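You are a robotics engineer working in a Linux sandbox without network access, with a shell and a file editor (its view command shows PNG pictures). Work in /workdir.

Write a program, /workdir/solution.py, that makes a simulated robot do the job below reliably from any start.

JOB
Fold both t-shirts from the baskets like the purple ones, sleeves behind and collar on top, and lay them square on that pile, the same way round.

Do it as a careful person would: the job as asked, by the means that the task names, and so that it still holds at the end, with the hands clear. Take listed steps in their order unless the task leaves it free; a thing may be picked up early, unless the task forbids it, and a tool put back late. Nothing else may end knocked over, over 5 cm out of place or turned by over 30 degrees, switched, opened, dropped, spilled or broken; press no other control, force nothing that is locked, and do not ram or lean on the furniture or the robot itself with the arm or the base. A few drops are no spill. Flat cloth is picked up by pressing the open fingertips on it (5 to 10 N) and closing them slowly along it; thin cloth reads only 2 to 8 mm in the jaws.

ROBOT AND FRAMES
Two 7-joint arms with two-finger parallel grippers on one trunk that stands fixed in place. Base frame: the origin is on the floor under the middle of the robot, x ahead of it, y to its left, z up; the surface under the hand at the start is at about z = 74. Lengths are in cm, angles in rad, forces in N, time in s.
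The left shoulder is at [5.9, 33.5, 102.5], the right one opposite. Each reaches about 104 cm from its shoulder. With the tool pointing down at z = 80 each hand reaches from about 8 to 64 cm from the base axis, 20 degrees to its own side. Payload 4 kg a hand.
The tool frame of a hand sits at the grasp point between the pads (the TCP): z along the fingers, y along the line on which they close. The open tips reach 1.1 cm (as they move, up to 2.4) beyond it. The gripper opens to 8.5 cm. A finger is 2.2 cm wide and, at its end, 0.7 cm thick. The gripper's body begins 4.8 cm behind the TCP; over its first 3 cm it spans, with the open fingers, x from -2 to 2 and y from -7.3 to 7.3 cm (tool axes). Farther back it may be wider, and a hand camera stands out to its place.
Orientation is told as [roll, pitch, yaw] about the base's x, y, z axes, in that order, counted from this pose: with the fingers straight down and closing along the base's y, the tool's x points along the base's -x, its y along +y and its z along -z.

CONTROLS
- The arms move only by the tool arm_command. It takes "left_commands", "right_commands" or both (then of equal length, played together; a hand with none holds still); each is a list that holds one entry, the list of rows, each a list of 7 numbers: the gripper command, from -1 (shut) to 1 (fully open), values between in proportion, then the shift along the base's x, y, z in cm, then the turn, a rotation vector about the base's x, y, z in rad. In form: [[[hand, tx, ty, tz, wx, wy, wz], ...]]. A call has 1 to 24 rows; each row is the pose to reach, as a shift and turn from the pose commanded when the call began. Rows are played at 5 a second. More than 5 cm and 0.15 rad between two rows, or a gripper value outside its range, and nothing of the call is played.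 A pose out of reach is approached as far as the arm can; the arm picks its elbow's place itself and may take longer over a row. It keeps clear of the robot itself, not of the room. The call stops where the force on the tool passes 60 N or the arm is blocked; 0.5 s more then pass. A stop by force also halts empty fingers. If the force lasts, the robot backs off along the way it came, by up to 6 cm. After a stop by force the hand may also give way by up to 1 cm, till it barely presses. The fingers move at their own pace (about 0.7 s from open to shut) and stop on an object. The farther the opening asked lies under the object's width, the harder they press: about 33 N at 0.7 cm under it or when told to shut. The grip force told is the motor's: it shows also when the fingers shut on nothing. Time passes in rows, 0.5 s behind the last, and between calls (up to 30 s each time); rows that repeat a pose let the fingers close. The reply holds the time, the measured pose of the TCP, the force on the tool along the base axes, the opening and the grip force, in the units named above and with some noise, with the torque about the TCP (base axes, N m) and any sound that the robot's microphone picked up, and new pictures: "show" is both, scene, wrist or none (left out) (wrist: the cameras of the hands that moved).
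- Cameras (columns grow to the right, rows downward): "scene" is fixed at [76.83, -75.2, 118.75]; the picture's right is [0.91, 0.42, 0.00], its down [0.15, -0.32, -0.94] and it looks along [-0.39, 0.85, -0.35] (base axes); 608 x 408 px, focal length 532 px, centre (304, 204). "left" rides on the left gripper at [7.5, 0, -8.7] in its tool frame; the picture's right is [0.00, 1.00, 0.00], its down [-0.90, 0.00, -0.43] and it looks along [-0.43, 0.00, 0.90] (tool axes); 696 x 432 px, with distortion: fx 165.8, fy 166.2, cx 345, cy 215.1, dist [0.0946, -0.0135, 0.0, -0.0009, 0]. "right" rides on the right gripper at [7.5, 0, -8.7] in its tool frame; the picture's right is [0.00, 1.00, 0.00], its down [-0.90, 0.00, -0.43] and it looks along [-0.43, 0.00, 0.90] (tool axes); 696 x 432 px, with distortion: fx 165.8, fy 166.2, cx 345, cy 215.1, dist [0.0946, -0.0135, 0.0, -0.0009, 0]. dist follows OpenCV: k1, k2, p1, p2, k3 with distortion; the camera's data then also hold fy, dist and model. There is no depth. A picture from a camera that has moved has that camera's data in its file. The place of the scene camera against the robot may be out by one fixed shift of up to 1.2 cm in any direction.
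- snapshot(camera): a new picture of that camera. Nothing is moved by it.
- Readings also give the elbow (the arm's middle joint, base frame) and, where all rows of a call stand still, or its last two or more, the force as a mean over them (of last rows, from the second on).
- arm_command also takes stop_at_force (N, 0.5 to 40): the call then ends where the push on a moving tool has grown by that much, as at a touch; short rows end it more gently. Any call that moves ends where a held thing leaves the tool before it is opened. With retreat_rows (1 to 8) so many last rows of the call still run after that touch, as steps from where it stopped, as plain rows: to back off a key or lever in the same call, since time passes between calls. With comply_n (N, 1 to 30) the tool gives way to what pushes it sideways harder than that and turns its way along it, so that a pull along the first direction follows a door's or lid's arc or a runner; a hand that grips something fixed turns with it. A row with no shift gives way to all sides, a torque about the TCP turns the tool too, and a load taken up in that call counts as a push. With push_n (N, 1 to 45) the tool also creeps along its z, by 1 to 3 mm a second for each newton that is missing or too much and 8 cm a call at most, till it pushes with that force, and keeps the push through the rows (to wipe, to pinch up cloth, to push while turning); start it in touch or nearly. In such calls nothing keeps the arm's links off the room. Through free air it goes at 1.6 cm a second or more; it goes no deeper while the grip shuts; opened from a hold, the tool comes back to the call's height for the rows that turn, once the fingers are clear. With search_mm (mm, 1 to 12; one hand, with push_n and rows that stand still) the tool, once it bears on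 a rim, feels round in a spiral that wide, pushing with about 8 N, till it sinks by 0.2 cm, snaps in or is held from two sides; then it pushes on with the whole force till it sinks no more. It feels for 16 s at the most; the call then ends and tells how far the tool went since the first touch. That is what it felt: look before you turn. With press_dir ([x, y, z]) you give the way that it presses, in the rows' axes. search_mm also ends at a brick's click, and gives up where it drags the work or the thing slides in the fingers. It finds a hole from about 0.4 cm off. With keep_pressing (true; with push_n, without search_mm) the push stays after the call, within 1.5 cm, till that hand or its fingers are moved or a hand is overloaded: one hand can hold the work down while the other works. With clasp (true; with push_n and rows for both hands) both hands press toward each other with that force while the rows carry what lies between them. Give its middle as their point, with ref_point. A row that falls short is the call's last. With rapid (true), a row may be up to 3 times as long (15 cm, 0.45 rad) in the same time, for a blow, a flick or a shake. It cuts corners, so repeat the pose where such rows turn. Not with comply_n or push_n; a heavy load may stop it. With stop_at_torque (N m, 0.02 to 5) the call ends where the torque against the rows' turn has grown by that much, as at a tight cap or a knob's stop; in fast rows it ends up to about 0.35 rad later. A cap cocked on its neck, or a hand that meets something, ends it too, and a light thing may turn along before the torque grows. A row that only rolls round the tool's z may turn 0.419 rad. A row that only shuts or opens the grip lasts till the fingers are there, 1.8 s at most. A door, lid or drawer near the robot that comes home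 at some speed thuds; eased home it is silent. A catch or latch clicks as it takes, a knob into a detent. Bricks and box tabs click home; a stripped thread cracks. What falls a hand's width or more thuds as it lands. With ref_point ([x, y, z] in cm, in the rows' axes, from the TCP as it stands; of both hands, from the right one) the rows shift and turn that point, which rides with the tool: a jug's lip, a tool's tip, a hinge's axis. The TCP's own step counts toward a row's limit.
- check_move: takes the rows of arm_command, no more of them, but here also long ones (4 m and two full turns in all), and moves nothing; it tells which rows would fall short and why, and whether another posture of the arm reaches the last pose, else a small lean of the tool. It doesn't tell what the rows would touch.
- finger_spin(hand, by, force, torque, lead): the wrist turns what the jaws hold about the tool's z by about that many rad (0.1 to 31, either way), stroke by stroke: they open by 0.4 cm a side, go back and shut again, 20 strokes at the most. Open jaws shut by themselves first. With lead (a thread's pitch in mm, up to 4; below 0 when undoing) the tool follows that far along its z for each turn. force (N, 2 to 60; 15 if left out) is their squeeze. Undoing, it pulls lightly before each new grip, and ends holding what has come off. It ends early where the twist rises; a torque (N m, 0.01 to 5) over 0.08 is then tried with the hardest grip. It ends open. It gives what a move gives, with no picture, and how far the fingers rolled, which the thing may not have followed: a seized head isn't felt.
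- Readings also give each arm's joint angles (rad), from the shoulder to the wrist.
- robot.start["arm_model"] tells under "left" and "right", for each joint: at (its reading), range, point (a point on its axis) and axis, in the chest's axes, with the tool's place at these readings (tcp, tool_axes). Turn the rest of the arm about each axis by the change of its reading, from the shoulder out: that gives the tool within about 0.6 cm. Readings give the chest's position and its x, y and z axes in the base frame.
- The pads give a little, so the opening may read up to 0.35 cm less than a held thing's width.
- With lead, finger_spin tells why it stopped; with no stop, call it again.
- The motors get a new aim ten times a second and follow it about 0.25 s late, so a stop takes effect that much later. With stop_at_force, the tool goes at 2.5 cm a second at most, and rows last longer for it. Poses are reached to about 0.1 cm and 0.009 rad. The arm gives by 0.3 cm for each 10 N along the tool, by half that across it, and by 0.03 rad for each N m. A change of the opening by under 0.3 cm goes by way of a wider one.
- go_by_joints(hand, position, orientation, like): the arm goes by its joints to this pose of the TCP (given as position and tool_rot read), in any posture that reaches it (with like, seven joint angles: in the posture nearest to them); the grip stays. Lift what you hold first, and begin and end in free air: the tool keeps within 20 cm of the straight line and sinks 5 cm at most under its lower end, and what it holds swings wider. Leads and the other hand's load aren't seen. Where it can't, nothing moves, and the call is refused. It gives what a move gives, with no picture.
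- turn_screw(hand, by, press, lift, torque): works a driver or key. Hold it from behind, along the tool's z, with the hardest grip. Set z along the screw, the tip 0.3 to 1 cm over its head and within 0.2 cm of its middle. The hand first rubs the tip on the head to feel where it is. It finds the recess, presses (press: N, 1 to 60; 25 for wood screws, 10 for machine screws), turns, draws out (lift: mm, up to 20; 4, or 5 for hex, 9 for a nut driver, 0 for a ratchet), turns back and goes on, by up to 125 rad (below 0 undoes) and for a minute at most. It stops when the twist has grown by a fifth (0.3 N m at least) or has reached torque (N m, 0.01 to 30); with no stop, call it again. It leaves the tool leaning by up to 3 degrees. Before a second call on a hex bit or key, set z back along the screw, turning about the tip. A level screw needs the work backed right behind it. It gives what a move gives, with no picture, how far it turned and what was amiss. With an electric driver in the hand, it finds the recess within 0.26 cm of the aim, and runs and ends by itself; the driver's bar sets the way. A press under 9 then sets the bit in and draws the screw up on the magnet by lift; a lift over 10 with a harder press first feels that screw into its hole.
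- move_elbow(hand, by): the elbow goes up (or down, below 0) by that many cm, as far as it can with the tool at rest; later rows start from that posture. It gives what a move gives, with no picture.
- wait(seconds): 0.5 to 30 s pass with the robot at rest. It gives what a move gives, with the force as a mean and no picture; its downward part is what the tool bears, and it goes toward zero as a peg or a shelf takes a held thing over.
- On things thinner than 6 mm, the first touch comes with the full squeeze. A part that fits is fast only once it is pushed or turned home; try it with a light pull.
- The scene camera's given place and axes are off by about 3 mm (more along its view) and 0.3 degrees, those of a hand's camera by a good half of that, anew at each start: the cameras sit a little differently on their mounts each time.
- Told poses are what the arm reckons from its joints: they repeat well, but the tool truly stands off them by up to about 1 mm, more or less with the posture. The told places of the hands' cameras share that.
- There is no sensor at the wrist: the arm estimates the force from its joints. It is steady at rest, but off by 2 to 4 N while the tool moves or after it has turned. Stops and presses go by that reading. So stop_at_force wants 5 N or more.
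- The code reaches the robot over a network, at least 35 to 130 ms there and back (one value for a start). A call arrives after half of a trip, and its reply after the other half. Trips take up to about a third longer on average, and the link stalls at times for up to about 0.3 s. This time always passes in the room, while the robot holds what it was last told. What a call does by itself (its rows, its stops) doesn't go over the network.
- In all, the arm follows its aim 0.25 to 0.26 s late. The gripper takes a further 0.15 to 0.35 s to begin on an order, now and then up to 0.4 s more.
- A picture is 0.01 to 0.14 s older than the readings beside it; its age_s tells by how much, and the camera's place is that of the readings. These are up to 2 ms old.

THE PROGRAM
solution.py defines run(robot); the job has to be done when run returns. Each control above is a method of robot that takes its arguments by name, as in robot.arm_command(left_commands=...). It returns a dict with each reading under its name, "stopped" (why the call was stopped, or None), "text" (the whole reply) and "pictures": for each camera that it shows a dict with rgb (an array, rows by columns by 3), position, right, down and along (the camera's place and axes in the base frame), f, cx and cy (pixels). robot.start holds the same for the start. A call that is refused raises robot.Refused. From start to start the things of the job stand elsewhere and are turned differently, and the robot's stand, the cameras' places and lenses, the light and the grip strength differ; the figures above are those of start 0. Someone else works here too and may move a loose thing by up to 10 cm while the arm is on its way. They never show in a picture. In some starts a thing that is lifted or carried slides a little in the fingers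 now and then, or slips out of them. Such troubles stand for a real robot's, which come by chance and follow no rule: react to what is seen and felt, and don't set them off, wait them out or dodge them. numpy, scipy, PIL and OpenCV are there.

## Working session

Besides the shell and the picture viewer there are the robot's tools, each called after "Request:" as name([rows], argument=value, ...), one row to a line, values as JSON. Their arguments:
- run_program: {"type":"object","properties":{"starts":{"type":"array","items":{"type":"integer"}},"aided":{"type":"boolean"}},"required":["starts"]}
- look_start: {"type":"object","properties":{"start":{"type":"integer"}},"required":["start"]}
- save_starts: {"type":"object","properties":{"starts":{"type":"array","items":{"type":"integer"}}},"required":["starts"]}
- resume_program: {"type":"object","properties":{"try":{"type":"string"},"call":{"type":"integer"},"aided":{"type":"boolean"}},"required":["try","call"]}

Start 0 reads:
time: 0.0
left_position: [46.74, 58.16, 108.62]
left_tool_rot: [0.002, -0.002, 0.002]
left_ft_force: [0.0, 0.0, 0.0]
left_moment: [0.0, 0.0, 0.0]
left_gripper_width: 8.53
left_finger_force: 0.1
left_joint angles: [-0.168, 0.435, 0.644, 1.239, -0.257, 1.545, -2.372]
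left_elbow: [23.7, 36.7, 140.52]
right_position: [37.58, -1.4, 104.18]
right_tool_rot: [0.0, 0.0, -0.002]
right_ft_force: [0.0, 0.0, 0.0]
right_moment: [0.0, 0.0, 0.0]
right_gripper_width: 8.53
right_finger_force: 0.0
right_joint angles: [0.763, 0.34, -0.028, 1.454, 0.01, 1.346, 2.347]
right_elbow: [16.5, -23.71, 142.1]
chest position: [0.01, -0.0, 102.48]
chest axes: [[1.0, 0.0, 0.0], [0.0, 1.0, 0.0], [0.0, 0.0, 1.0]]
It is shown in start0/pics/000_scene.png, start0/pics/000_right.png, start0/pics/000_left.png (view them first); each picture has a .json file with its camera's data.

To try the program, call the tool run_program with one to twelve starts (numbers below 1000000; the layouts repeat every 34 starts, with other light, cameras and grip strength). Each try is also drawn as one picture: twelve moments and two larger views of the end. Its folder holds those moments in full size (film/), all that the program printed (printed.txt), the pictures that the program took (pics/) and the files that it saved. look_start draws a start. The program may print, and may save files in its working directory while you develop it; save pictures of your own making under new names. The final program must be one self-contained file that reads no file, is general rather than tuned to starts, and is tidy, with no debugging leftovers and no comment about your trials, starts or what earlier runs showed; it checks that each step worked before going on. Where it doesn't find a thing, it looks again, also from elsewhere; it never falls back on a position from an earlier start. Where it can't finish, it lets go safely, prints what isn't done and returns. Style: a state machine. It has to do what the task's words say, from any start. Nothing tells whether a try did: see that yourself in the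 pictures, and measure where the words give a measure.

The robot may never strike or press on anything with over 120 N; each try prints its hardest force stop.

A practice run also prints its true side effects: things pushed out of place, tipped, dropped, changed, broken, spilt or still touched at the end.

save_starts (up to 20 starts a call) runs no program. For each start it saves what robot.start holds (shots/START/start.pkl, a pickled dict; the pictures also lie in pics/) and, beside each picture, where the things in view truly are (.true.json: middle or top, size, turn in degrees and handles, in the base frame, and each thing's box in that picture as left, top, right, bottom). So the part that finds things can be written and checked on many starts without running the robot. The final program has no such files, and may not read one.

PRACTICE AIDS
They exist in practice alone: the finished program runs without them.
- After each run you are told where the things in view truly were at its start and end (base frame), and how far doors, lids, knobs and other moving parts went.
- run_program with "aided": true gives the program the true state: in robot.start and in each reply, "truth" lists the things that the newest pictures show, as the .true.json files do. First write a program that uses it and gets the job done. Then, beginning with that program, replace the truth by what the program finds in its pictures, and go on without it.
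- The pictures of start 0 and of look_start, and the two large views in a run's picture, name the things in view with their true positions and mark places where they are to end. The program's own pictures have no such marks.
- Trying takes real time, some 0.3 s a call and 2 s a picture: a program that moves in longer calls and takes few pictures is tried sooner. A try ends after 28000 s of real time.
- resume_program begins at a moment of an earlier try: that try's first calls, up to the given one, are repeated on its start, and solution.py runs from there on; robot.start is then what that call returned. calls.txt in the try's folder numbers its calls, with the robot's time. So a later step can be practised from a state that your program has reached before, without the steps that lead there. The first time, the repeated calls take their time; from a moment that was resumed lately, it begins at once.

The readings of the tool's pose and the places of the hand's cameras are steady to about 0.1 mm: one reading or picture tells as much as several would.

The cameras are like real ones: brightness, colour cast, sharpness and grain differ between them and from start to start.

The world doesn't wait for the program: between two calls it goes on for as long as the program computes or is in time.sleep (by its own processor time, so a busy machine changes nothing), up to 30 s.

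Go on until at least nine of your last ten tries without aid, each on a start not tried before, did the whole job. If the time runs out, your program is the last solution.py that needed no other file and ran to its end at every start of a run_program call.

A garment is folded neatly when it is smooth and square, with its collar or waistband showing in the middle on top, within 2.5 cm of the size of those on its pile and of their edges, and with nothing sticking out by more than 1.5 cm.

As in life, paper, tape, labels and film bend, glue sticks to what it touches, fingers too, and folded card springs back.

```bash
cd /workdir; ls -laR . | head -50; cat start0/pics/*.json; nproc; free -g; python3 -V
```

```text
.:
total 16
drwxr-xr-x  4 agent agent 4096 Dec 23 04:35 .
drwxr-xr-x 22 root  root  4096 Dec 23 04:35 ..
drwxr-xr-x  2 agent agent 4096 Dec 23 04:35 pics
drwxr-xr-x  3 agent agent 4096 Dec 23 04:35 start0

./pics:
total 8
drwxr-xr-x 2 agent agent 4096 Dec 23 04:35 .
drwxr-xr-x 4 agent agent 4096 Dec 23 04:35 ..

./start0:
total 12
drwxr-xr-x 3 agent agent 4096 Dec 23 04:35 .
drwxr-xr-x 4 agent agent 4096 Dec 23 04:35 ..
drwxr-xr-x 2 agent agent 4096 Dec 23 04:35 pics

./start0/pics:
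total 1000
drwxr-xr-x 2 agent agent   4096 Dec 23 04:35 .
drwxr-xr-x 3 agent agent   4096 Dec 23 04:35 ..
-rw-r--r-- 1 agent agent    267 Jan  1  1970 000_left.json
-rw-r--r-- 1 agent agent 311468 Jan  1  1970 000_left.png
-rw-r--r-- 1 agent agent    271 Jan  1  1970 000_right.json
-rw-r--r-- 1 agent agent 405011 Jan  1  1970 000_right.png
-rw-r--r-- 1 agent agent    195 Jan  1  1970 000_scene.json
-rw-r--r-- 1 agent agent 279954 Jan  1  1970 000_scene.png
{"position": [39.37, 58.13, 117.38], "right": [-0.0015, 1.0, 0.0001], "down": [0.902, 0.0013, 0.4317], "along": [0.4317, 0.0007, -0.902], "f": 165.8, "cx": 345.0, "cy": 215.1, "fy": 166.2, "dist": [0.0946, -0.0135, 0.0, -0.0009, 0], "model": "radial", "age_s": 0.024}{"position": [30.07, -1.43, 113.01], "right": [0.0015, 1.0, -0.0017], "down": [0.9022, -0.0007, 0.4313], "along": [0.4313, -0.0022, -0.9022], "f": 165.8, "cx": 345.0, "cy": 215.1, "fy": 166.2, "dist": [0.0946, -0.0135, 0.0, -0.0009, 0], "model": "radial", "age_s": 0.048}{"position": [76.83, -75.2, 118.75], "right": [0.9078, 0.4194, 0.0], "down": [0.1456, -0.3153, -0.9378], "along": [-0.3933, 0.8513, -0.3473], "f": 531.6, "cx": 304.0, "cy": 204.0, "age_s": 0.054}2
               total        used        free      shared  buff/cache   available
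Mem:               3           0           3           0           0           3
Swap:              0           0           0
Python 3.13.15
```

View /workdir/start0/pics/000_scene.png

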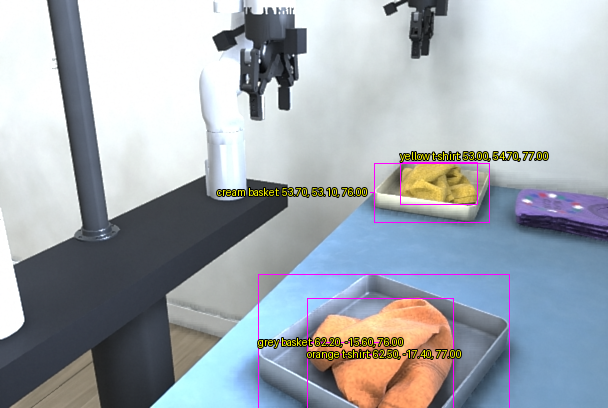

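View /workdir/start0/pics/000_right.png

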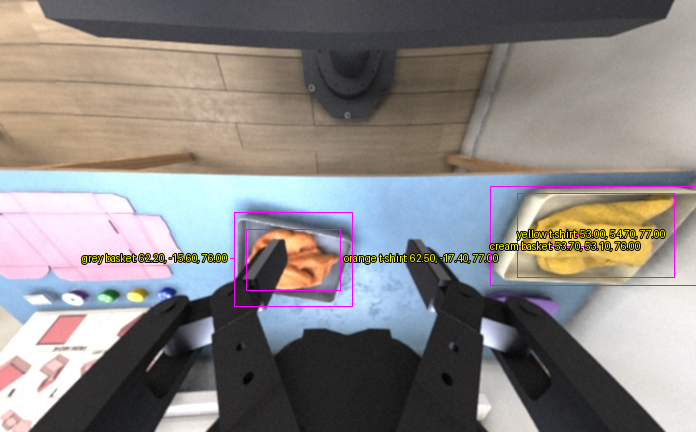

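View /workdir/start0/pics/000_left.png

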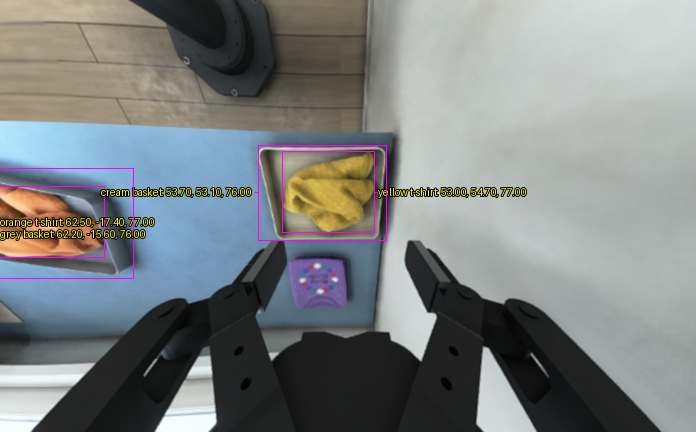

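Request:
save_starts(starts=[0,1,2,3,4,5,6,7,8,9,10,11,12,13,14,15,16,17,18,19])

```text
shots/0: start.pkl, pics/000_scene.true.json, pics/000_right.true.json, pics/000_left.true.json
shots/1: start.pkl, pics/000_scene.true.json, pics/000_right.true.json, pics/000_left.true.json
shots/2: start.pkl, pics/000_scene.true.json, pics/000_right.true.json, pics/000_left.true.json
shots/3: start.pkl, pics/000_scene.true.json, pics/000_right.true.json, pics/000_left.true.json
shots/4: start.pkl, pics/000_scene.true.json, pics/000_right.true.json, pics/000_left.true.json
shots/5: start.pkl, pics/000_scene.true.json, pics/000_right.true.json, pics/000_left.true.json
shots/6: start.pkl, pics/000_scene.true.json, pics/000_right.true.json, pics/000_left.true.json
shots/7: start.pkl, pics/000_scene.true.json, pics/000_right.true.json, pics/000_left.true.json
shots/8: start.pkl, pics/000_scene.true.json, pics/000_right.true.json, pics/000_left.true.json
shots/9: start.pkl, pics/000_scene.true.json, pics/000_right.true.json, pics/000_left.true.json
shots/10: start.pkl, pics/000_scene.true.json, pics/000_right.true.json, pics/000_left.true.json
shots/11: start.pkl, pics/000_scene.true.json, pics/000_right.true.json, pics/000_left.true.json
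shots/12: start.pkl, pics/000_scene.true.json, pics/000_right.true.json, pics/000_left.true.json
shots/13: start.pkl, pics/000_scene.true.json, pics/000_right.true.json, pics/000_left.true.json
shots/14: start.pkl, pics/000_scene.true.json, pics/000_right.true.json, pics/000_left.true.json
shots/15: start.pkl, pics/000_scene.true.json, pics/000_right.true.json, pics/000_left.true.json
shots/16: start.pkl, pics/000_scene.true.json, pics/000_right.true.json, pics/000_left.true.json
shots/17: start.pkl, pics/000_scene.true.json, pics/000_right.true.json, pics/000_left.true.json
shots/18: start.pkl, pics/000_scene.true.json, pics/000_right.true.json, pics/000_left.true.json
shots/19: start.pkl, pics/000_scene.true.json, pics/000_right.true.json, pics/000_left.true.json
```

Request:
look_start(start=1)

```text
time: 0.0
left_position: [46.26, 36.49, 107.28]
left_tool_rot: [0.002, 0.0, 0.002]
left_ft_force: [0.0, 0.0, 0.0]
left_moment: [0.0, 0.0, 0.0]
left_gripper_width: 8.53
left_finger_force: 0.0
left_joint angles: [0.745, 0.358, 1.185, 1.541, -0.332, 1.466, -2.69]
left_elbow: [17.91, 23.31, 141.7]
right_position: [53.39, -10.35, 101.46]
right_tool_rot: [0.002, -0.002, 0.002]
right_ft_force: [0.0, 0.0, 0.0]
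right_moment: [0.0, 0.0, 0.0]
right_gripper_width: 8.53
right_finger_force: 0.1
right_joint angles: [0.148, 0.602, -0.55, 1.213, 0.305, 1.405, 2.475]
right_elbow: [29.4, -30.1, 137.41]
chest position: [0.0, -0.01, 102.48]
chest axes: [[1.0, 0.0004, 0.0], [-0.0004, 1.0, 0.0], [0.0, 0.0, 1.0]]
pictures: runs/002_start1/pics/000_scene.png, runs/002_start1/pics/000_right.png, runs/002_start1/pics/000_left.png
```

```bash
cd /workdir; ls shots/0 shots/0/pics; cat shots/0/pics/*.true.json; python3 -c "
import pickle
d=pickle.load(open('shots/0/start.pkl','rb'))
for k,v in d.items():
    if k=='pictures':
        for c,p in v.items(): print(c,{a:(b if a!='rgb' else b.shape) for a,b in p.items()})
    else: print(k,':',v)
"; pip list 2>/dev/null; which gcc g++ clang cc
```

```text
shots/0:
pics
start.pkl

shots/0/pics:
000_left.json
000_left.png
000_left.true.json
000_right.json
000_right.png
000_right.true.json
000_scene.json
000_scene.png
000_scene.true.json
{"time_s": 0.0, "things": [{"name": "yellow t-shirt", "centre": [53.0, 54.7, 77.0], "corners": [[43.0, 63.7, 75.1], [49.7, 43.7, 75.2], [64.2, 51.3, 74.9], [59.8, 62.2, 76.7]], "top_z": 81.7, "own_corners": [[51.2, 55.4, 74.5], [54.7, 49.6, 74.5], [56.9, 46.0, 74.9], [46.3, 61.9, 74.5]], "lies_open": 0.24, "neck": [53.1, 43.2, 74.5], "box": [282, 151, 374, 232]}, {"name": "orange t-shirt", "centre": [62.5, -17.4, 77.0], "corners": [[52.6, -11.3, 74.9], [54.5, -23.5, 77.5], [69.9, -28.6, 75.1], [68.5, -7.5, 75.2]], "top_z": 81.7, "own_corners": [[64.0, -18.5, 74.5], [62.1, -12.0, 74.5], [60.9, -8.0, 74.9], [67.1, -26.0, 74.5]], "lies_open": 0.24, "neck": [65.3, -6.2, 74.5], "box": [-24, 186, 104, 257]}, {"name": "cream basket", "centre": [53.7, 53.1, 76.0], "size": [28.0, 23.5, 4.0], "yaw": -90.0, "tilt": 0, "foot_top_z":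 [74.0, 78.0], "box": [258, 145, 386, 240]}, {"name": "grey basket", "centre": [62.2, -15.6, 76.0], "size": [28.0, 23.5, 4.0], "yaw": -104.0, "tilt": 0, "foot_top_z": [74.0, 78.0], "box": [-24, 168, 133, 278]}]}{"time_s": 0.0, "things": [{"name": "yellow t-shirt", "centre": [53.0, 54.7, 77.0], "corners": [[43.0, 63.7, 75.1], [49.7, 43.7, 75.2], [64.2, 51.3, 74.9], [59.8, 62.2, 76.7]], "top_z": 81.7, "own_corners": [[51.2, 55.4, 74.5], [54.7, 49.6, 74.5], [56.9, 46.0, 74.9], [46.3, 61.9, 74.5]], "lies_open": 0.24, "neck": [53.1, 43.2, 74.5], "box": [517, 193, 674, 277]}, {"name": "orange t-shirt", "centre": [62.5, -17.4, 77.0], "corners": [[52.6, -11.3, 74.9], [54.5, -23.5, 77.5], [69.9, -28.6, 75.1], [68.5, -7.5, 75.2]], "top_z": 81.7, "own_corners": [[64.0, -18.5, 74.5], [62.1, -12.0, 74.5], [60.9, -8.0, 74.9], [67.1, -26.0, 74.5]], "lies_open": 0.24, "neck": [65.3, -6.2, 74.5], "box": [246, 229, 340, 290]}, {"name": "cream basket", "centre": [53.7, 53.1, 76.0], "size": [28.0, 23.5, 4.0], "yaw": -90.0, "tilt": 0, "foot_top_z": [74.0, 78.0], "box": [490, 186, 703, 285]}, {"name": "grey basket", "centre": [62.2, -15.6, 76.0], "size": [28.0, 23.5, 4.0], "yaw": -104.0, "tilt": 0, "foot_top_z": [74.0, 78.0], "box": [234, 212, 352, 306]}]}{"time_s": 0.0, "things": [{"name": "yellow t-shirt", "centre": [53.0, 54.7, 77.0], "corners": [[43.0, 63.7, 75.1], [49.7, 43.7, 75.2], [64.2, 51.3, 74.9], [59.8, 62.2, 76.7]], "top_z": 81.7, "own_corners": [[51.2, 55.4, 74.5], [54.7, 49.6, 74.5], [56.9, 46.0, 74.9], [46.3, 61.9, 74.5]], "lies_open": 0.24, "neck": [53.1, 43.2, 74.5], "box": [400, 162, 477, 204]}, {"name": "orange t-shirt", "centre": [62.5, -17.4, 77.0], "corners": [[52.6, -11.3, 74.9], [54.5, -23.5, 77.5], [69.9, -28.6, 75.1], [68.5, -7.5, 75.2]], "top_z": 81.7, "own_corners":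 [[64.0, -18.5, 74.5], [62.1, -12.0, 74.5], [60.9, -8.0, 74.9], [67.1, -26.0, 74.5]], "lies_open": 0.24, "neck": [65.3, -6.2, 74.5], "box": [307, 298, 453, 408]}, {"name": "cream basket", "centre": [53.7, 53.1, 76.0], "size": [28.0, 23.5, 4.0], "yaw": -90.0, "tilt": 0, "foot_top_z": [74.0, 78.0], "box": [374, 163, 489, 222]}, {"name": "grey basket", "centre": [62.2, -15.6, 76.0], "size": [28.0, 23.5, 4.0], "yaw": -104.0, "tilt": 0, "foot_top_z": [74.0, 78.0], "box": [258, 274, 509, 408]}]}stopped : None
text : time: 0.0
left_position: [46.74, 58.16, 108.62]
left_tool_rot: [0.002, -0.002, 0.002]
left_ft_force: [0.0, 0.0, 0.0]
left_moment: [0.0, 0.0, 0.0]
left_gripper_width: 8.53
left_finger_force: 0.1
left_joint angles: [-0.168, 0.435, 0.644, 1.239, -0.257, 1.545, -2.372]
left_elbow: [23.7, 36.7, 140.52]
right_position: [37.58, -1.4, 104.18]
right_tool_rot: [0.0, 0.0, -0.002]
right_ft_force: [0.0, 0.0, 0.0]
right_moment: [0.0, 0.0, 0.0]
right_gripper_width: 8.53
right_finger_force: 0.0
right_joint angles: [0.763, 0.34, -0.028, 1.454, 0.01, 1.346, 2.347]
right_elbow: [16.5, -23.71, 142.1]
chest position: [0.01, -0.0, 102.48]
chest axes: [[1.0, 0.0, 0.0], [0.0, 1.0, 0.0], [0.0, 0.0, 1.0]]
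time : 0.0
left_position : [46.74, 58.16, 108.62]
left_tool_rot : [0.002, -0.002, 0.002]
left_ft_force : [0.0, 0.0, 0.0]
left_moment : [0.0, 0.0, 0.0]
left_gripper_width : 8.53
left_finger_force : 0.1
left_joint angles : [-0.168, 0.435, 0.644, 1.239, -0.257, 1.545, -2.372]
left_elbow : [23.7, 36.7, 140.52]
right_position : [37.58, -1.4, 104.18]
right_tool_rot : [0.0, 0.0, -0.002]
right_ft_force : [0.0, 0.0, 0.0]
right_moment : [0.0, 0.0, 0.0]
right_gripper_width : 8.53
right_finger_force : 0.0
right_joint angles : [0.763, 0.34, -0.028, 1.454, 0.01, 1.346, 2.347]
right_elbow : [16.5, -23.71, 142.1]
chest position : [0.01, -0.0, 102.48]
chest axes : [[1.0, 0.0, 0.0], [0.0, 1.0, 0.0], [0.0, 0.0, 1.0]]
scene {'position': array([ 76.83, -75.2 , 118.75]), 'right': array([0.9078, 0.4194, 0.    ]), 'down': array([ 0.1456, -0.3153, -0.9378]), 'along': array([-0.3933,  0.8513, -0.3473]), 'f': 531.6, 'cx': 304.0, 'cy': 204.0, 'age_s': 0.054, 'rgb': (408, 608, 3)}
right {'position': array([ 30.07,  -1.43, 113.01]), 'right': array([ 0.0015,  1.    , -0.0017]), 'down': array([ 9.022e-01, -7.000e-04,  4.313e-01]), 'along': array([ 0.4313, -0.0022, -0.9022]), 'f': 165.8, 'cx': 345.0, 'cy': 215.1, 'fy': 166.2, 'dist': array([ 0.0946, -0.0135,  0.    , -0.0009,  0.    ]), 'model': 'radial', 'age_s': 0.048, 'rgb': (432, 696, 3)}
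left {'position': array([ 39.37,  58.13, 117.38]), 'right': array([-1.5e-03,  1.0e+00,  1.0e-04]), 'down': array([0.902 , 0.0013, 0.4317]), 'along': array([ 4.317e-01,  7.000e-04, -9.020e-01]), 'f': 165.8, 'cx': 345.0, 'cy': 215.1, 'fy': 166.2, 'dist': array([ 0.0946, -0.0135,  0.    , -0.0009,  0.    ]), 'model': 'radial', 'age_s': 0.024, 'rgb': (432, 696, 3)}
arm_model : {'left': {'at': [-0.16773, 0.43546, 0.64333, 1.23918, -0.25569, 1.54531, -2.37225], 'range': [[-3.05433, 3.05433], [-2.19911, 2.19911], [-3.05433, 3.05433], [0.03491, 2.53073], [-3.05433, 3.05433], [-2.04204, 2.04204], [-3.05433, 3.05433]], 'point': [[6.0, 33.0, -12.84], [5.91, 33.53, 0.0], [14.55, 35.64, 19.07], [23.73, 36.68, 37.99], [39.1, 50.76, 37.33], [46.71, 58.12, 37.08], [46.74, 58.13, 20.33]], 'axis': [[0.0, 0.0, -1.0], [-0.167, 0.986, 0.0], [0.4159, 0.0705, 0.9067], [-0.6699, 0.698, 0.253], [0.7169, 0.6967, -0.0238], [-0.6969, 0.7171, 0.0001], [0.0011, 0.0012, -1.0]], 'slides': [False, False, False, False, False, False, False], 'tcp': [46.75, 58.15, 6.13], 'tool_axes': [[-1.0, -0.0017, -0.0011], [-0.0017, 1.0, 0.0012], [0.0011, 0.0012, -1.0]]}, 'right': {'at': [0.76323, 0.34086, -0.02827, 1.45456, 0.01047, 1.34617, 2.34817], 'range': [[-3.05433, 3.05433], [-2.19911, 2.19911], [-3.05433, 3.05433], [0.03491, 2.53073], [-3.05433, 3.05433], [-2.04204, 2.04204], [-3.05433, 3.05433]], 'point': [[6.0, -33.0, -12.84], [6.37, -33.39, 0.0], [11.89, -28.99, 19.83], [16.52, -23.68, 39.66], [30.34, -8.76, 35.03], [37.58, -1.4, 32.67], [37.58, -1.4, 15.93]], 'axis': [[0.0, 0.0, 1.0], [-0.6913, 0.7226, 0.0], [-0.2415, -0.2311, -0.9425], [-0.7103, 0.7039, 0.0094], [-0.6848, -0.694, 0.2226], [-0.7119, 0.7022, -0.0008], [-0.0007, 0.0005, 1.0]], 'slides': [False, False, False, False, False, False, False], 'tcp':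 [37.59, -1.4, 1.72], 'tool_axes': [[-1.0, 0.0012, -0.0007], [0.0012, 1.0, -0.0005], [0.0007, -0.0005, -1.0]]}}which: no gcc in (/usr/local/sbin:/usr/local/bin:/usr/sbin:/usr/bin:/sbin:/bin)
which: no g++ in (/usr/local/sbin:/usr/local/bin:/usr/sbin:/usr/bin:/sbin:/bin)
which: no clang in (/usr/local/sbin:/usr/local/bin:/usr/sbin:/usr/bin:/sbin:/bin)
which: no cc in (/usr/local/sbin:/usr/local/bin:/usr/sbin:/usr/bin:/sbin:/bin)
```

Request:
save_starts(starts=[20,21,22,23,24,25,26,27,28,29,30,31,32,33,34,35])

```text
shots/20: start.pkl, pics/000_scene.true.json, pics/000_right.true.json, pics/000_left.true.json
shots/21: start.pkl, pics/000_scene.true.json, pics/000_right.true.json, pics/000_left.true.json
shots/22: start.pkl, pics/000_scene.true.json, pics/000_right.true.json, pics/000_left.true.json
shots/23: start.pkl, pics/000_scene.true.json, pics/000_right.true.json, pics/000_left.true.json
shots/24: start.pkl, pics/000_scene.true.json, pics/000_right.true.json, pics/000_left.true.json
shots/25: start.pkl, pics/000_scene.true.json, pics/000_right.true.json, pics/000_left.true.json
shots/26: start.pkl, pics/000_scene.true.json, pics/000_right.true.json, pics/000_left.true.json
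shots/27: start.pkl, pics/000_scene.true.json, pics/000_right.true.json, pics/000_left.true.json
shots/28: start.pkl, pics/000_scene.true.json, pics/000_right.true.json, pics/000_left.true.json
shots/29: start.pkl, pics/000_scene.true.json, pics/000_right.true.json, pics/000_left.true.json
shots/30: start.pkl, pics/000_scene.true.json, pics/000_right.true.json, pics/000_left.true.json
shots/31: start.pkl, pics/000_scene.true.json, pics/000_right.true.json, pics/000_left.true.json
shots/32: start.pkl, pics/000_scene.true.json, pics/000_right.true.json, pics/000_left.true.json
shots/33: start.pkl, pics/000_scene.true.json, pics/000_right.true.json, pics/000_left.true.json
shots/34: start.pkl, pics/000_scene.true.json, pics/000_right.true.json, pics/000_left.true.json
shots/35: start.pkl, pics/000_scene.true.json, pics/000_right.true.json, pics/000_left.true.json
```

```bash
cd /workdir; python3 -c "
import numpy, scipy, cv2, PIL, sys
print(numpy.__version__, scipy.__version__, cv2.__version__, PIL.__version__)
import pkgutil
print(sorted(m.name for m in pkgutil.iter_modules() if 'site-packages' in str(m.module_finder)))
"
mkdir -p dev view
cat > dev/montage.py <<'E'
import pickle, numpy as np, cv2, json, sys
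def load(s): return pickle.load(open(f'/workdir/shots/{s}/start.pkl','rb'))
for g in range(0,36,6):
    rows=[]
    for s in range(g,g+6):
        d=load(s)
        ims=[cv2.resize(d['pictures'][c]['rgb'],(480,300),interpolation=cv2.INTER_AREA) if c in d['pictures'] else np.zeros((300,480,3),np.uint8) for c in ('scene','right','left')]
        r=np.hstack(ims); cv2.putText(r,str(s),(5,25),0,0.9,(255,0,0),2)
        rows.append(r)
    cv2.imwrite(f'/workdir/view/m{g}.jpg',np.vstack(rows)[:,:,::-1],[cv2.IMWRITE_JPEG_QUALITY,88])
for s in range(36):
    d=load(s)
    th={}
    for c in ('scene','right','left'):
        for t in json.load(open(f'/workdir/shots/{s}/pics/000_{c}.true.json'))['things']: th[t['name']]=t
    print(s,d['left_position'],d['right_position'],d['pictures']['scene']['position'], '|', '; '.join(f"{n} {t['centre'][:2]} {t.get('yaw','')} {t.get('size','')}" for n,t in th.items()))
E
python3 dev/montage.py
```

```text
2.3.5 1.16.1 4.12.0 12.3.0
['OpenGL', 'PIL', 'absl', 'etils', 'fsspec', 'glfw', 'importlib_resources', 'mujoco', 'numpy', 'scipy', 'typing_extensions', 'zipp']
0 [46.74, 58.16, 108.62] [37.58, -1.4, 104.18] [ 76.83 -75.2  118.75] | yellow t-shirt [53.0, 54.7]  ; orange t-shirt [62.5, -17.4]  ; cream basket [53.7, 53.1] -90.0 [28.0, 23.5, 4.0]; grey basket [62.2, -15.6] -104.0 [28.0, 23.5, 4.0]
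1 [46.26, 36.49, 107.28] [53.39, -10.35, 101.46] [ 16.53 -80.67 113.43] | yellow t-shirt [57.5, 43.1]  ; orange t-shirt [70.9, -28.5]  ; cream basket [58.1, 41.5] -93.0 [28.0, 23.5, 4.0]; grey basket [70.5, -26.8] -100.0 [28.0, 23.5, 4.0]
2 [47.15, 27.11, 109.59] [44.6, -11.16, 104.81] [ 89.39 -78.94 127.97] | yellow t-shirt [59.7, 35.8]  ; orange t-shirt [61.1, -39.0]  ; cream basket [60.1, 34.1] -101.0 [28.0, 23.5, 4.0]; grey basket [60.1, -37.5] -82.0 [28.0, 23.5, 4.0]
3 [46.45, 28.16, 108.91] [45.45, -6.86, 105.08] [ 91.97 -77.42 129.35] | yellow t-shirt [59.8, 38.1]  ; orange t-shirt [68.9, -36.3]  ; cream basket [60.5, 36.5] -92.0 [28.0, 23.5, 4.0]
4 [51.69, 32.58, 101.0] [45.22, -8.39, 106.51] [ 73.99 -80.48 124.24] | yellow t-shirt [39.0, 36.3]  ; orange t-shirt [50.0, -33.0]  ; cream basket [39.6, 34.6] -95.0 [28.0, 23.5, 4.0]; folded purple t-shirt [70.5, 35.0] -91.0 [18.9, 22.9, 2.1]; grey basket [49.6, -31.3] -102.0 [28.0, 23.5, 4.0]
5 [53.39, 46.11, 101.85] [52.85, -12.64, 102.2] [ 25.5  -82.03 130.38] | yellow t-shirt [50.6, 39.8]  ; orange t-shirt [57.4, -37.1]  ; cream basket [51.4, 38.2] -89.0 [28.0, 23.5, 4.0]; grey basket [56.6, -35.5] -89.0 [28.0, 23.5, 4.0]; folded purple t-shirt [80.5, 35.0] -91.0 [18.9, 22.9, 2.1]
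6 [45.2, 54.94, 109.33] [37.23, 5.76, 100.06] [ 81.13 -66.12 128.33] | yellow t-shirt [58.5, 63.5]  ; orange t-shirt [69.4, -7.4]  ; cream basket [59.3, 62.0] -87.0 [28.0, 23.5, 4.0]; grey basket [68.5, -5.9] -84.0 [28.0, 23.5, 4.0]
7 [38.12, 51.35, 100.18] [45.2, 8.33, 103.79] [-124.11   71.31  145.35] | yellow t-shirt [38.1, 72.6]  ; orange t-shirt [36.6, 5.3]  ; grey basket [35.8, 6.9] -88.0 [28.0, 23.5, 4.0]; cream basket [38.8, 71.0] -90.0 [28.0, 23.5, 4.0]; folded purple t-shirt [65.5, 70.0] -91.0 [18.9, 22.9, 2.1]
8 [35.89, 46.96, 110.18] [36.9, 7.3, 106.93] [ 69.83 -67.7  119.86] | yellow t-shirt [59.6, 65.7]  ; orange t-shirt [72.2, -6.8]  
9 [47.03, 27.26, 106.85] [52.82, -12.58, 102.16] [  11.42 -120.22  129.02] | yellow t-shirt [58.3, 34.6]  ; orange t-shirt [69.0, -36.3]  ; cream basket [59.0, 33.0] -90.0 [28.0, 23.5, 4.0]; grey basket [69.2, -34.5] -121.0 [28.0, 23.5, 4.0]
10 [46.23, 46.82, 106.08] [37.62, -0.41, 104.05] [ 89.32 -73.6  117.18] | yellow t-shirt [60.3, 50.0]  ; orange t-shirt [61.8, -18.2]  ; cream basket [61.4, 48.6] -79.0 [28.0, 23.5, 4.0]; grey basket [60.7, -16.8] -77.0 [28.0, 23.5, 4.0]
11 [47.43, 42.47, 106.81] [37.56, -2.41, 105.69] [ 64.99 -83.91 124.23] | yellow t-shirt [42.7, 37.7]  ; orange t-shirt [58.1, -32.5]  ; cream basket [43.5, 36.1] -90.0 [28.0, 23.5, 4.0]; folded purple t-shirt [70.5, 34.9] -91.0 [18.9, 22.9, 2.1]
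12 [39.83, 50.26, 110.89] [37.32, 4.58, 97.88] [  82.5  -111.46  116.41] | yellow t-shirt [43.7, 53.3]  ; orange t-shirt [50.7, -20.2]  ; grey basket [49.9, -18.6] -89.0 [28.0, 23.5, 4.0]; cream basket [44.2, 51.6] -98.0 [28.0, 23.5, 4.0]
13 [41.81, 46.71, 108.89] [37.21, 5.39, 101.49] [ 32.31 -72.45 114.47] | yellow t-shirt [56.2, 62.5]  ; orange t-shirt [67.1, -11.4]  ; cream basket [56.8, 60.9] -96.0 [28.0, 23.5, 4.0]; grey basket [66.1, -9.9] -83.0 [28.0, 23.5, 4.0]
14 [51.8, 39.18, 101.68] [53.46, -9.85, 100.1] [ 75.46 -81.14 127.41] | yellow t-shirt [55.7, 43.9]  ; orange t-shirt [72.3, -26.9]  ; cream basket [56.4, 42.3] -89.0 [28.0, 23.5, 4.0]; grey basket [72.2, -25.1] -110.0 [28.0, 23.5, 4.0]; folded purple t-shirt [85.5, 40.0] -91.0 [18.9, 22.9, 2.1]
15 [45.65, 60.98, 109.88] [37.35, 4.49, 107.1] [-95.38  43.91 115.66] | yellow t-shirt [38.3, 72.4]  ; orange t-shirt [44.8, -3.7]  ; grey basket [44.2, -2.1] -94.0 [28.0, 23.5, 4.0]; cream basket [39.0, 70.8] -91.0 [28.0, 23.5, 4.0]; folded purple t-shirt [65.5, 69.9] -91.0 [18.9, 22.9, 2.1]
16 [51.39, 54.93, 99.92] [37.46, 3.91, 100.83] [  75.03 -107.83  115.15] | yellow t-shirt [50.1, 61.3]  ; orange t-shirt [60.8, -6.4]  ; cream basket [51.0, 59.7] -84.0 [28.0, 23.5, 4.0]; grey basket [60.3, -4.8] -98.0 [28.0, 23.5, 4.0]; folded purple t-shirt [80.5, 59.9] -91.0 [18.9, 22.9, 2.1]
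17 [51.43, 55.21, 101.09] [37.23, 5.77, 108.06] [ 73.96 -72.03 126.71] | yellow t-shirt [59.0, 58.1]  ; orange t-shirt [81.1, -17.3]  ; cream basket [59.8, 56.5] -89.0 [28.0, 23.5, 4.0]
18 [48.77, 40.62, 101.48] [37.6, -1.58, 107.11] [ 38.17 -77.93 108.27] | yellow t-shirt [64.7, 53.4]  ; orange t-shirt [86.4, -27.2]  ; cream basket [65.3, 51.8] -94.0 [28.0, 23.5, 4.0]
19 [43.14, 45.53, 106.33] [37.3, 4.85, 108.75] [  67.86 -103.33  135.21] | yellow t-shirt [55.0, 62.2]  ; orange t-shirt [70.1, -21.4]  ; cream basket [56.1, 60.9] -77.0 [28.0, 23.5, 4.0]
20 [44.84, 43.82, 110.82] [37.45, -3.77, 108.68] [ 57.84 -88.74 108.34] | yellow t-shirt [56.0, 42.8]  ; orange t-shirt [71.4, -31.4]  ; cream basket [56.8, 41.3] -85.0 [28.0, 23.5, 4.0]
21 [41.84, 34.65, 110.88] [45.37, -7.39, 109.04] [ 82.98 -83.2  108.45] | yellow t-shirt [60.0, 46.2]  ; orange t-shirt [81.3, -35.2]  ; cream basket [60.5, 44.5] -99.0 [28.0, 23.5, 4.0]
22 [45.14, 30.22, 110.41] [44.74, -10.74, 107.87] [  75.82 -118.46  123.59] | yellow t-shirt [41.1, 38.6]  ; orange t-shirt [49.2, -42.1]  ; cream basket [41.9, 37.0] -87.0 [28.0, 23.5, 4.0]; folded purple t-shirt [70.5, 34.9] -91.0 [18.9, 22.9, 2.1]; grey basket [48.6, -40.4] -96.0 [28.0, 23.5, 4.0]
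23 [43.17, 38.18, 107.56] [45.29, -7.83, 103.9] [ 19.83 -92.75 110.51] | yellow t-shirt [37.7, 37.8]  ; orange t-shirt [42.2, -33.8]  ; cream basket [38.6, 36.3] -86.0 [28.0, 23.5, 4.0]; grey basket [41.5, -32.2] -95.0 [28.0, 23.5, 4.0]; folded purple t-shirt [70.5, 35.0] -91.0 [18.9, 22.9, 2.1]
24 [43.73, 48.57, 109.51] [37.51, -2.7, 108.69] [ 83.73 -78.43 107.75] | yellow t-shirt [51.2, 49.4]  ; orange t-shirt [49.0, -27.2]  ; cream basket [52.0, 47.9] -87.0 [28.0, 23.5, 4.0]; grey basket [48.3, -25.6] -92.0 [28.0, 23.5, 4.0]
25 [41.77, 40.14, 107.54] [37.44, -3.65, 105.68] [  10.2  -109.1   134.66] | yellow t-shirt [56.1, 42.0]  ; orange t-shirt [76.0, -34.1]  ; cream basket [56.9, 40.4] -89.0 [28.0, 23.5, 4.0]
26 [39.05, 53.3, 110.89] [36.97, 6.72, 97.85] [-76.46  51.25 129.28] | yellow t-shirt [52.2, 64.8]  ; orange t-shirt [53.9, -6.8]  ; grey basket [53.6, -5.1] -102.0 [28.0, 23.5, 4.0]; cream basket [53.0, 63.3] -85.0 [28.0, 23.5, 4.0]
27 [46.37, 28.28, 108.97] [52.6, -13.47, 100.85] [ 95.77 -82.9  117.19] | yellow t-shirt [60.1, 35.9]  ; orange t-shirt [81.8, -40.6]  ; cream basket [60.5, 34.2] -102.0 [28.0, 23.5, 4.0]
28 [50.24, 37.56, 103.73] [44.24, -12.5, 109.78] [ 40.46 -90.41 121.55] | yellow t-shirt [51.9, 37.2]  ; orange t-shirt [56.8, -30.1]  ; cream basket [52.5, 35.5] -94.0 [28.0, 23.5, 4.0]; folded purple t-shirt [80.5, 35.0] -91.0 [18.9, 22.9, 2.1]; grey basket [56.6, -28.3] -111.0 [28.0, 23.5, 4.0]
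29 [44.31, 42.46, 109.7] [37.59, -0.81, 110.24] [ 38.51 -88.37 115.92] | yellow t-shirt [44.0, 41.7]  ; orange t-shirt [59.8, -40.4]  ; cream basket [44.8, 40.1] -90.0 [28.0, 23.5, 4.0]; folded purple t-shirt [74.5, 39.6] -89.0 [18.9, 22.9, 2.1]
30 [35.36, 52.36, 108.19] [37.54, 2.23, 100.91] [ 73.41 -81.65 147.07] | yellow t-shirt [36.0, 80.0]  ; orange t-shirt [41.0, 8.4]  ; grey basket [40.2, 9.9] -90.0 [28.0, 23.5, 4.0]; pink kit box inner wall [36.2, -18.1]  ; pink kit box wall top [36.2, -20.9]  ; pink kit box front wall [36.2, -23.7]  ; pink kit box left front ear [46.4, -23.7]  ; pink kit box right front ear [26.1, -23.7]  ; bead pot [54.2, -24.0] -90.0 [3.7, 3.7, 1.7]; cream basket [36.9, 78.6] -81.0 [28.0, 23.5, 4.0]
31 [50.75, 46.6, 102.35] [45.22, -8.44, 104.47] [ 19.6  -86.33 126.29] | yellow t-shirt [39.1, 36.6]  ; orange t-shirt [44.7, -40.4]  ; cream basket [40.0, 35.0] -86.0 [28.0, 23.5, 4.0]; folded purple t-shirt [70.5, 34.9] -91.0 [18.9, 22.9, 2.1]; grey basket [44.2, -38.6] -101.0 [28.0, 23.5, 4.0]
32 [39.16, 49.03, 110.77] [37.23, 5.48, 103.7] [ 69.62 -76.58 113.62] | yellow t-shirt [58.3, 57.0]  ; orange t-shirt [73.3, -18.2]  ; cream basket [58.9, 55.4] -94.0 [28.0, 23.5, 4.0]
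33 [44.79, 30.79, 110.59] [37.62, -1.72, 101.24] [ 62.05 -81.67 130.48] | yellow t-shirt [42.6, 36.5]  ; orange t-shirt [49.0, -41.8]  ; cream basket [43.2, 34.9] -93.0 [28.0, 23.5, 4.0]; folded purple t-shirt [70.5, 35.0] -91.0 [18.9, 22.9, 2.1]
34 [47.95, 57.98, 101.48] [37.61, 2.77, 104.71] [ 37.01 -78.95 113.15] | yellow t-shirt [53.0, 54.7]  ; orange t-shirt [62.5, -17.4]  ; cream basket [53.7, 53.1] -90.0 [28.0, 23.5, 4.0]; grey basket [62.2, -15.6] -104.0 [28.0, 23.5, 4.0]; folded purple t-shirt [84.5, 49.5] -89.0 [18.9, 22.9, 2.1]
35 [47.85, 40.49, 110.2] [37.45, -2.91, 110.77] [ 85.82 -82.81 108.05] | yellow t-shirt [57.5, 43.1]  ; orange t-shirt [70.9, -28.5]  ; cream basket [58.1, 41.5] -93.0 [28.0, 23.5, 4.0]
```

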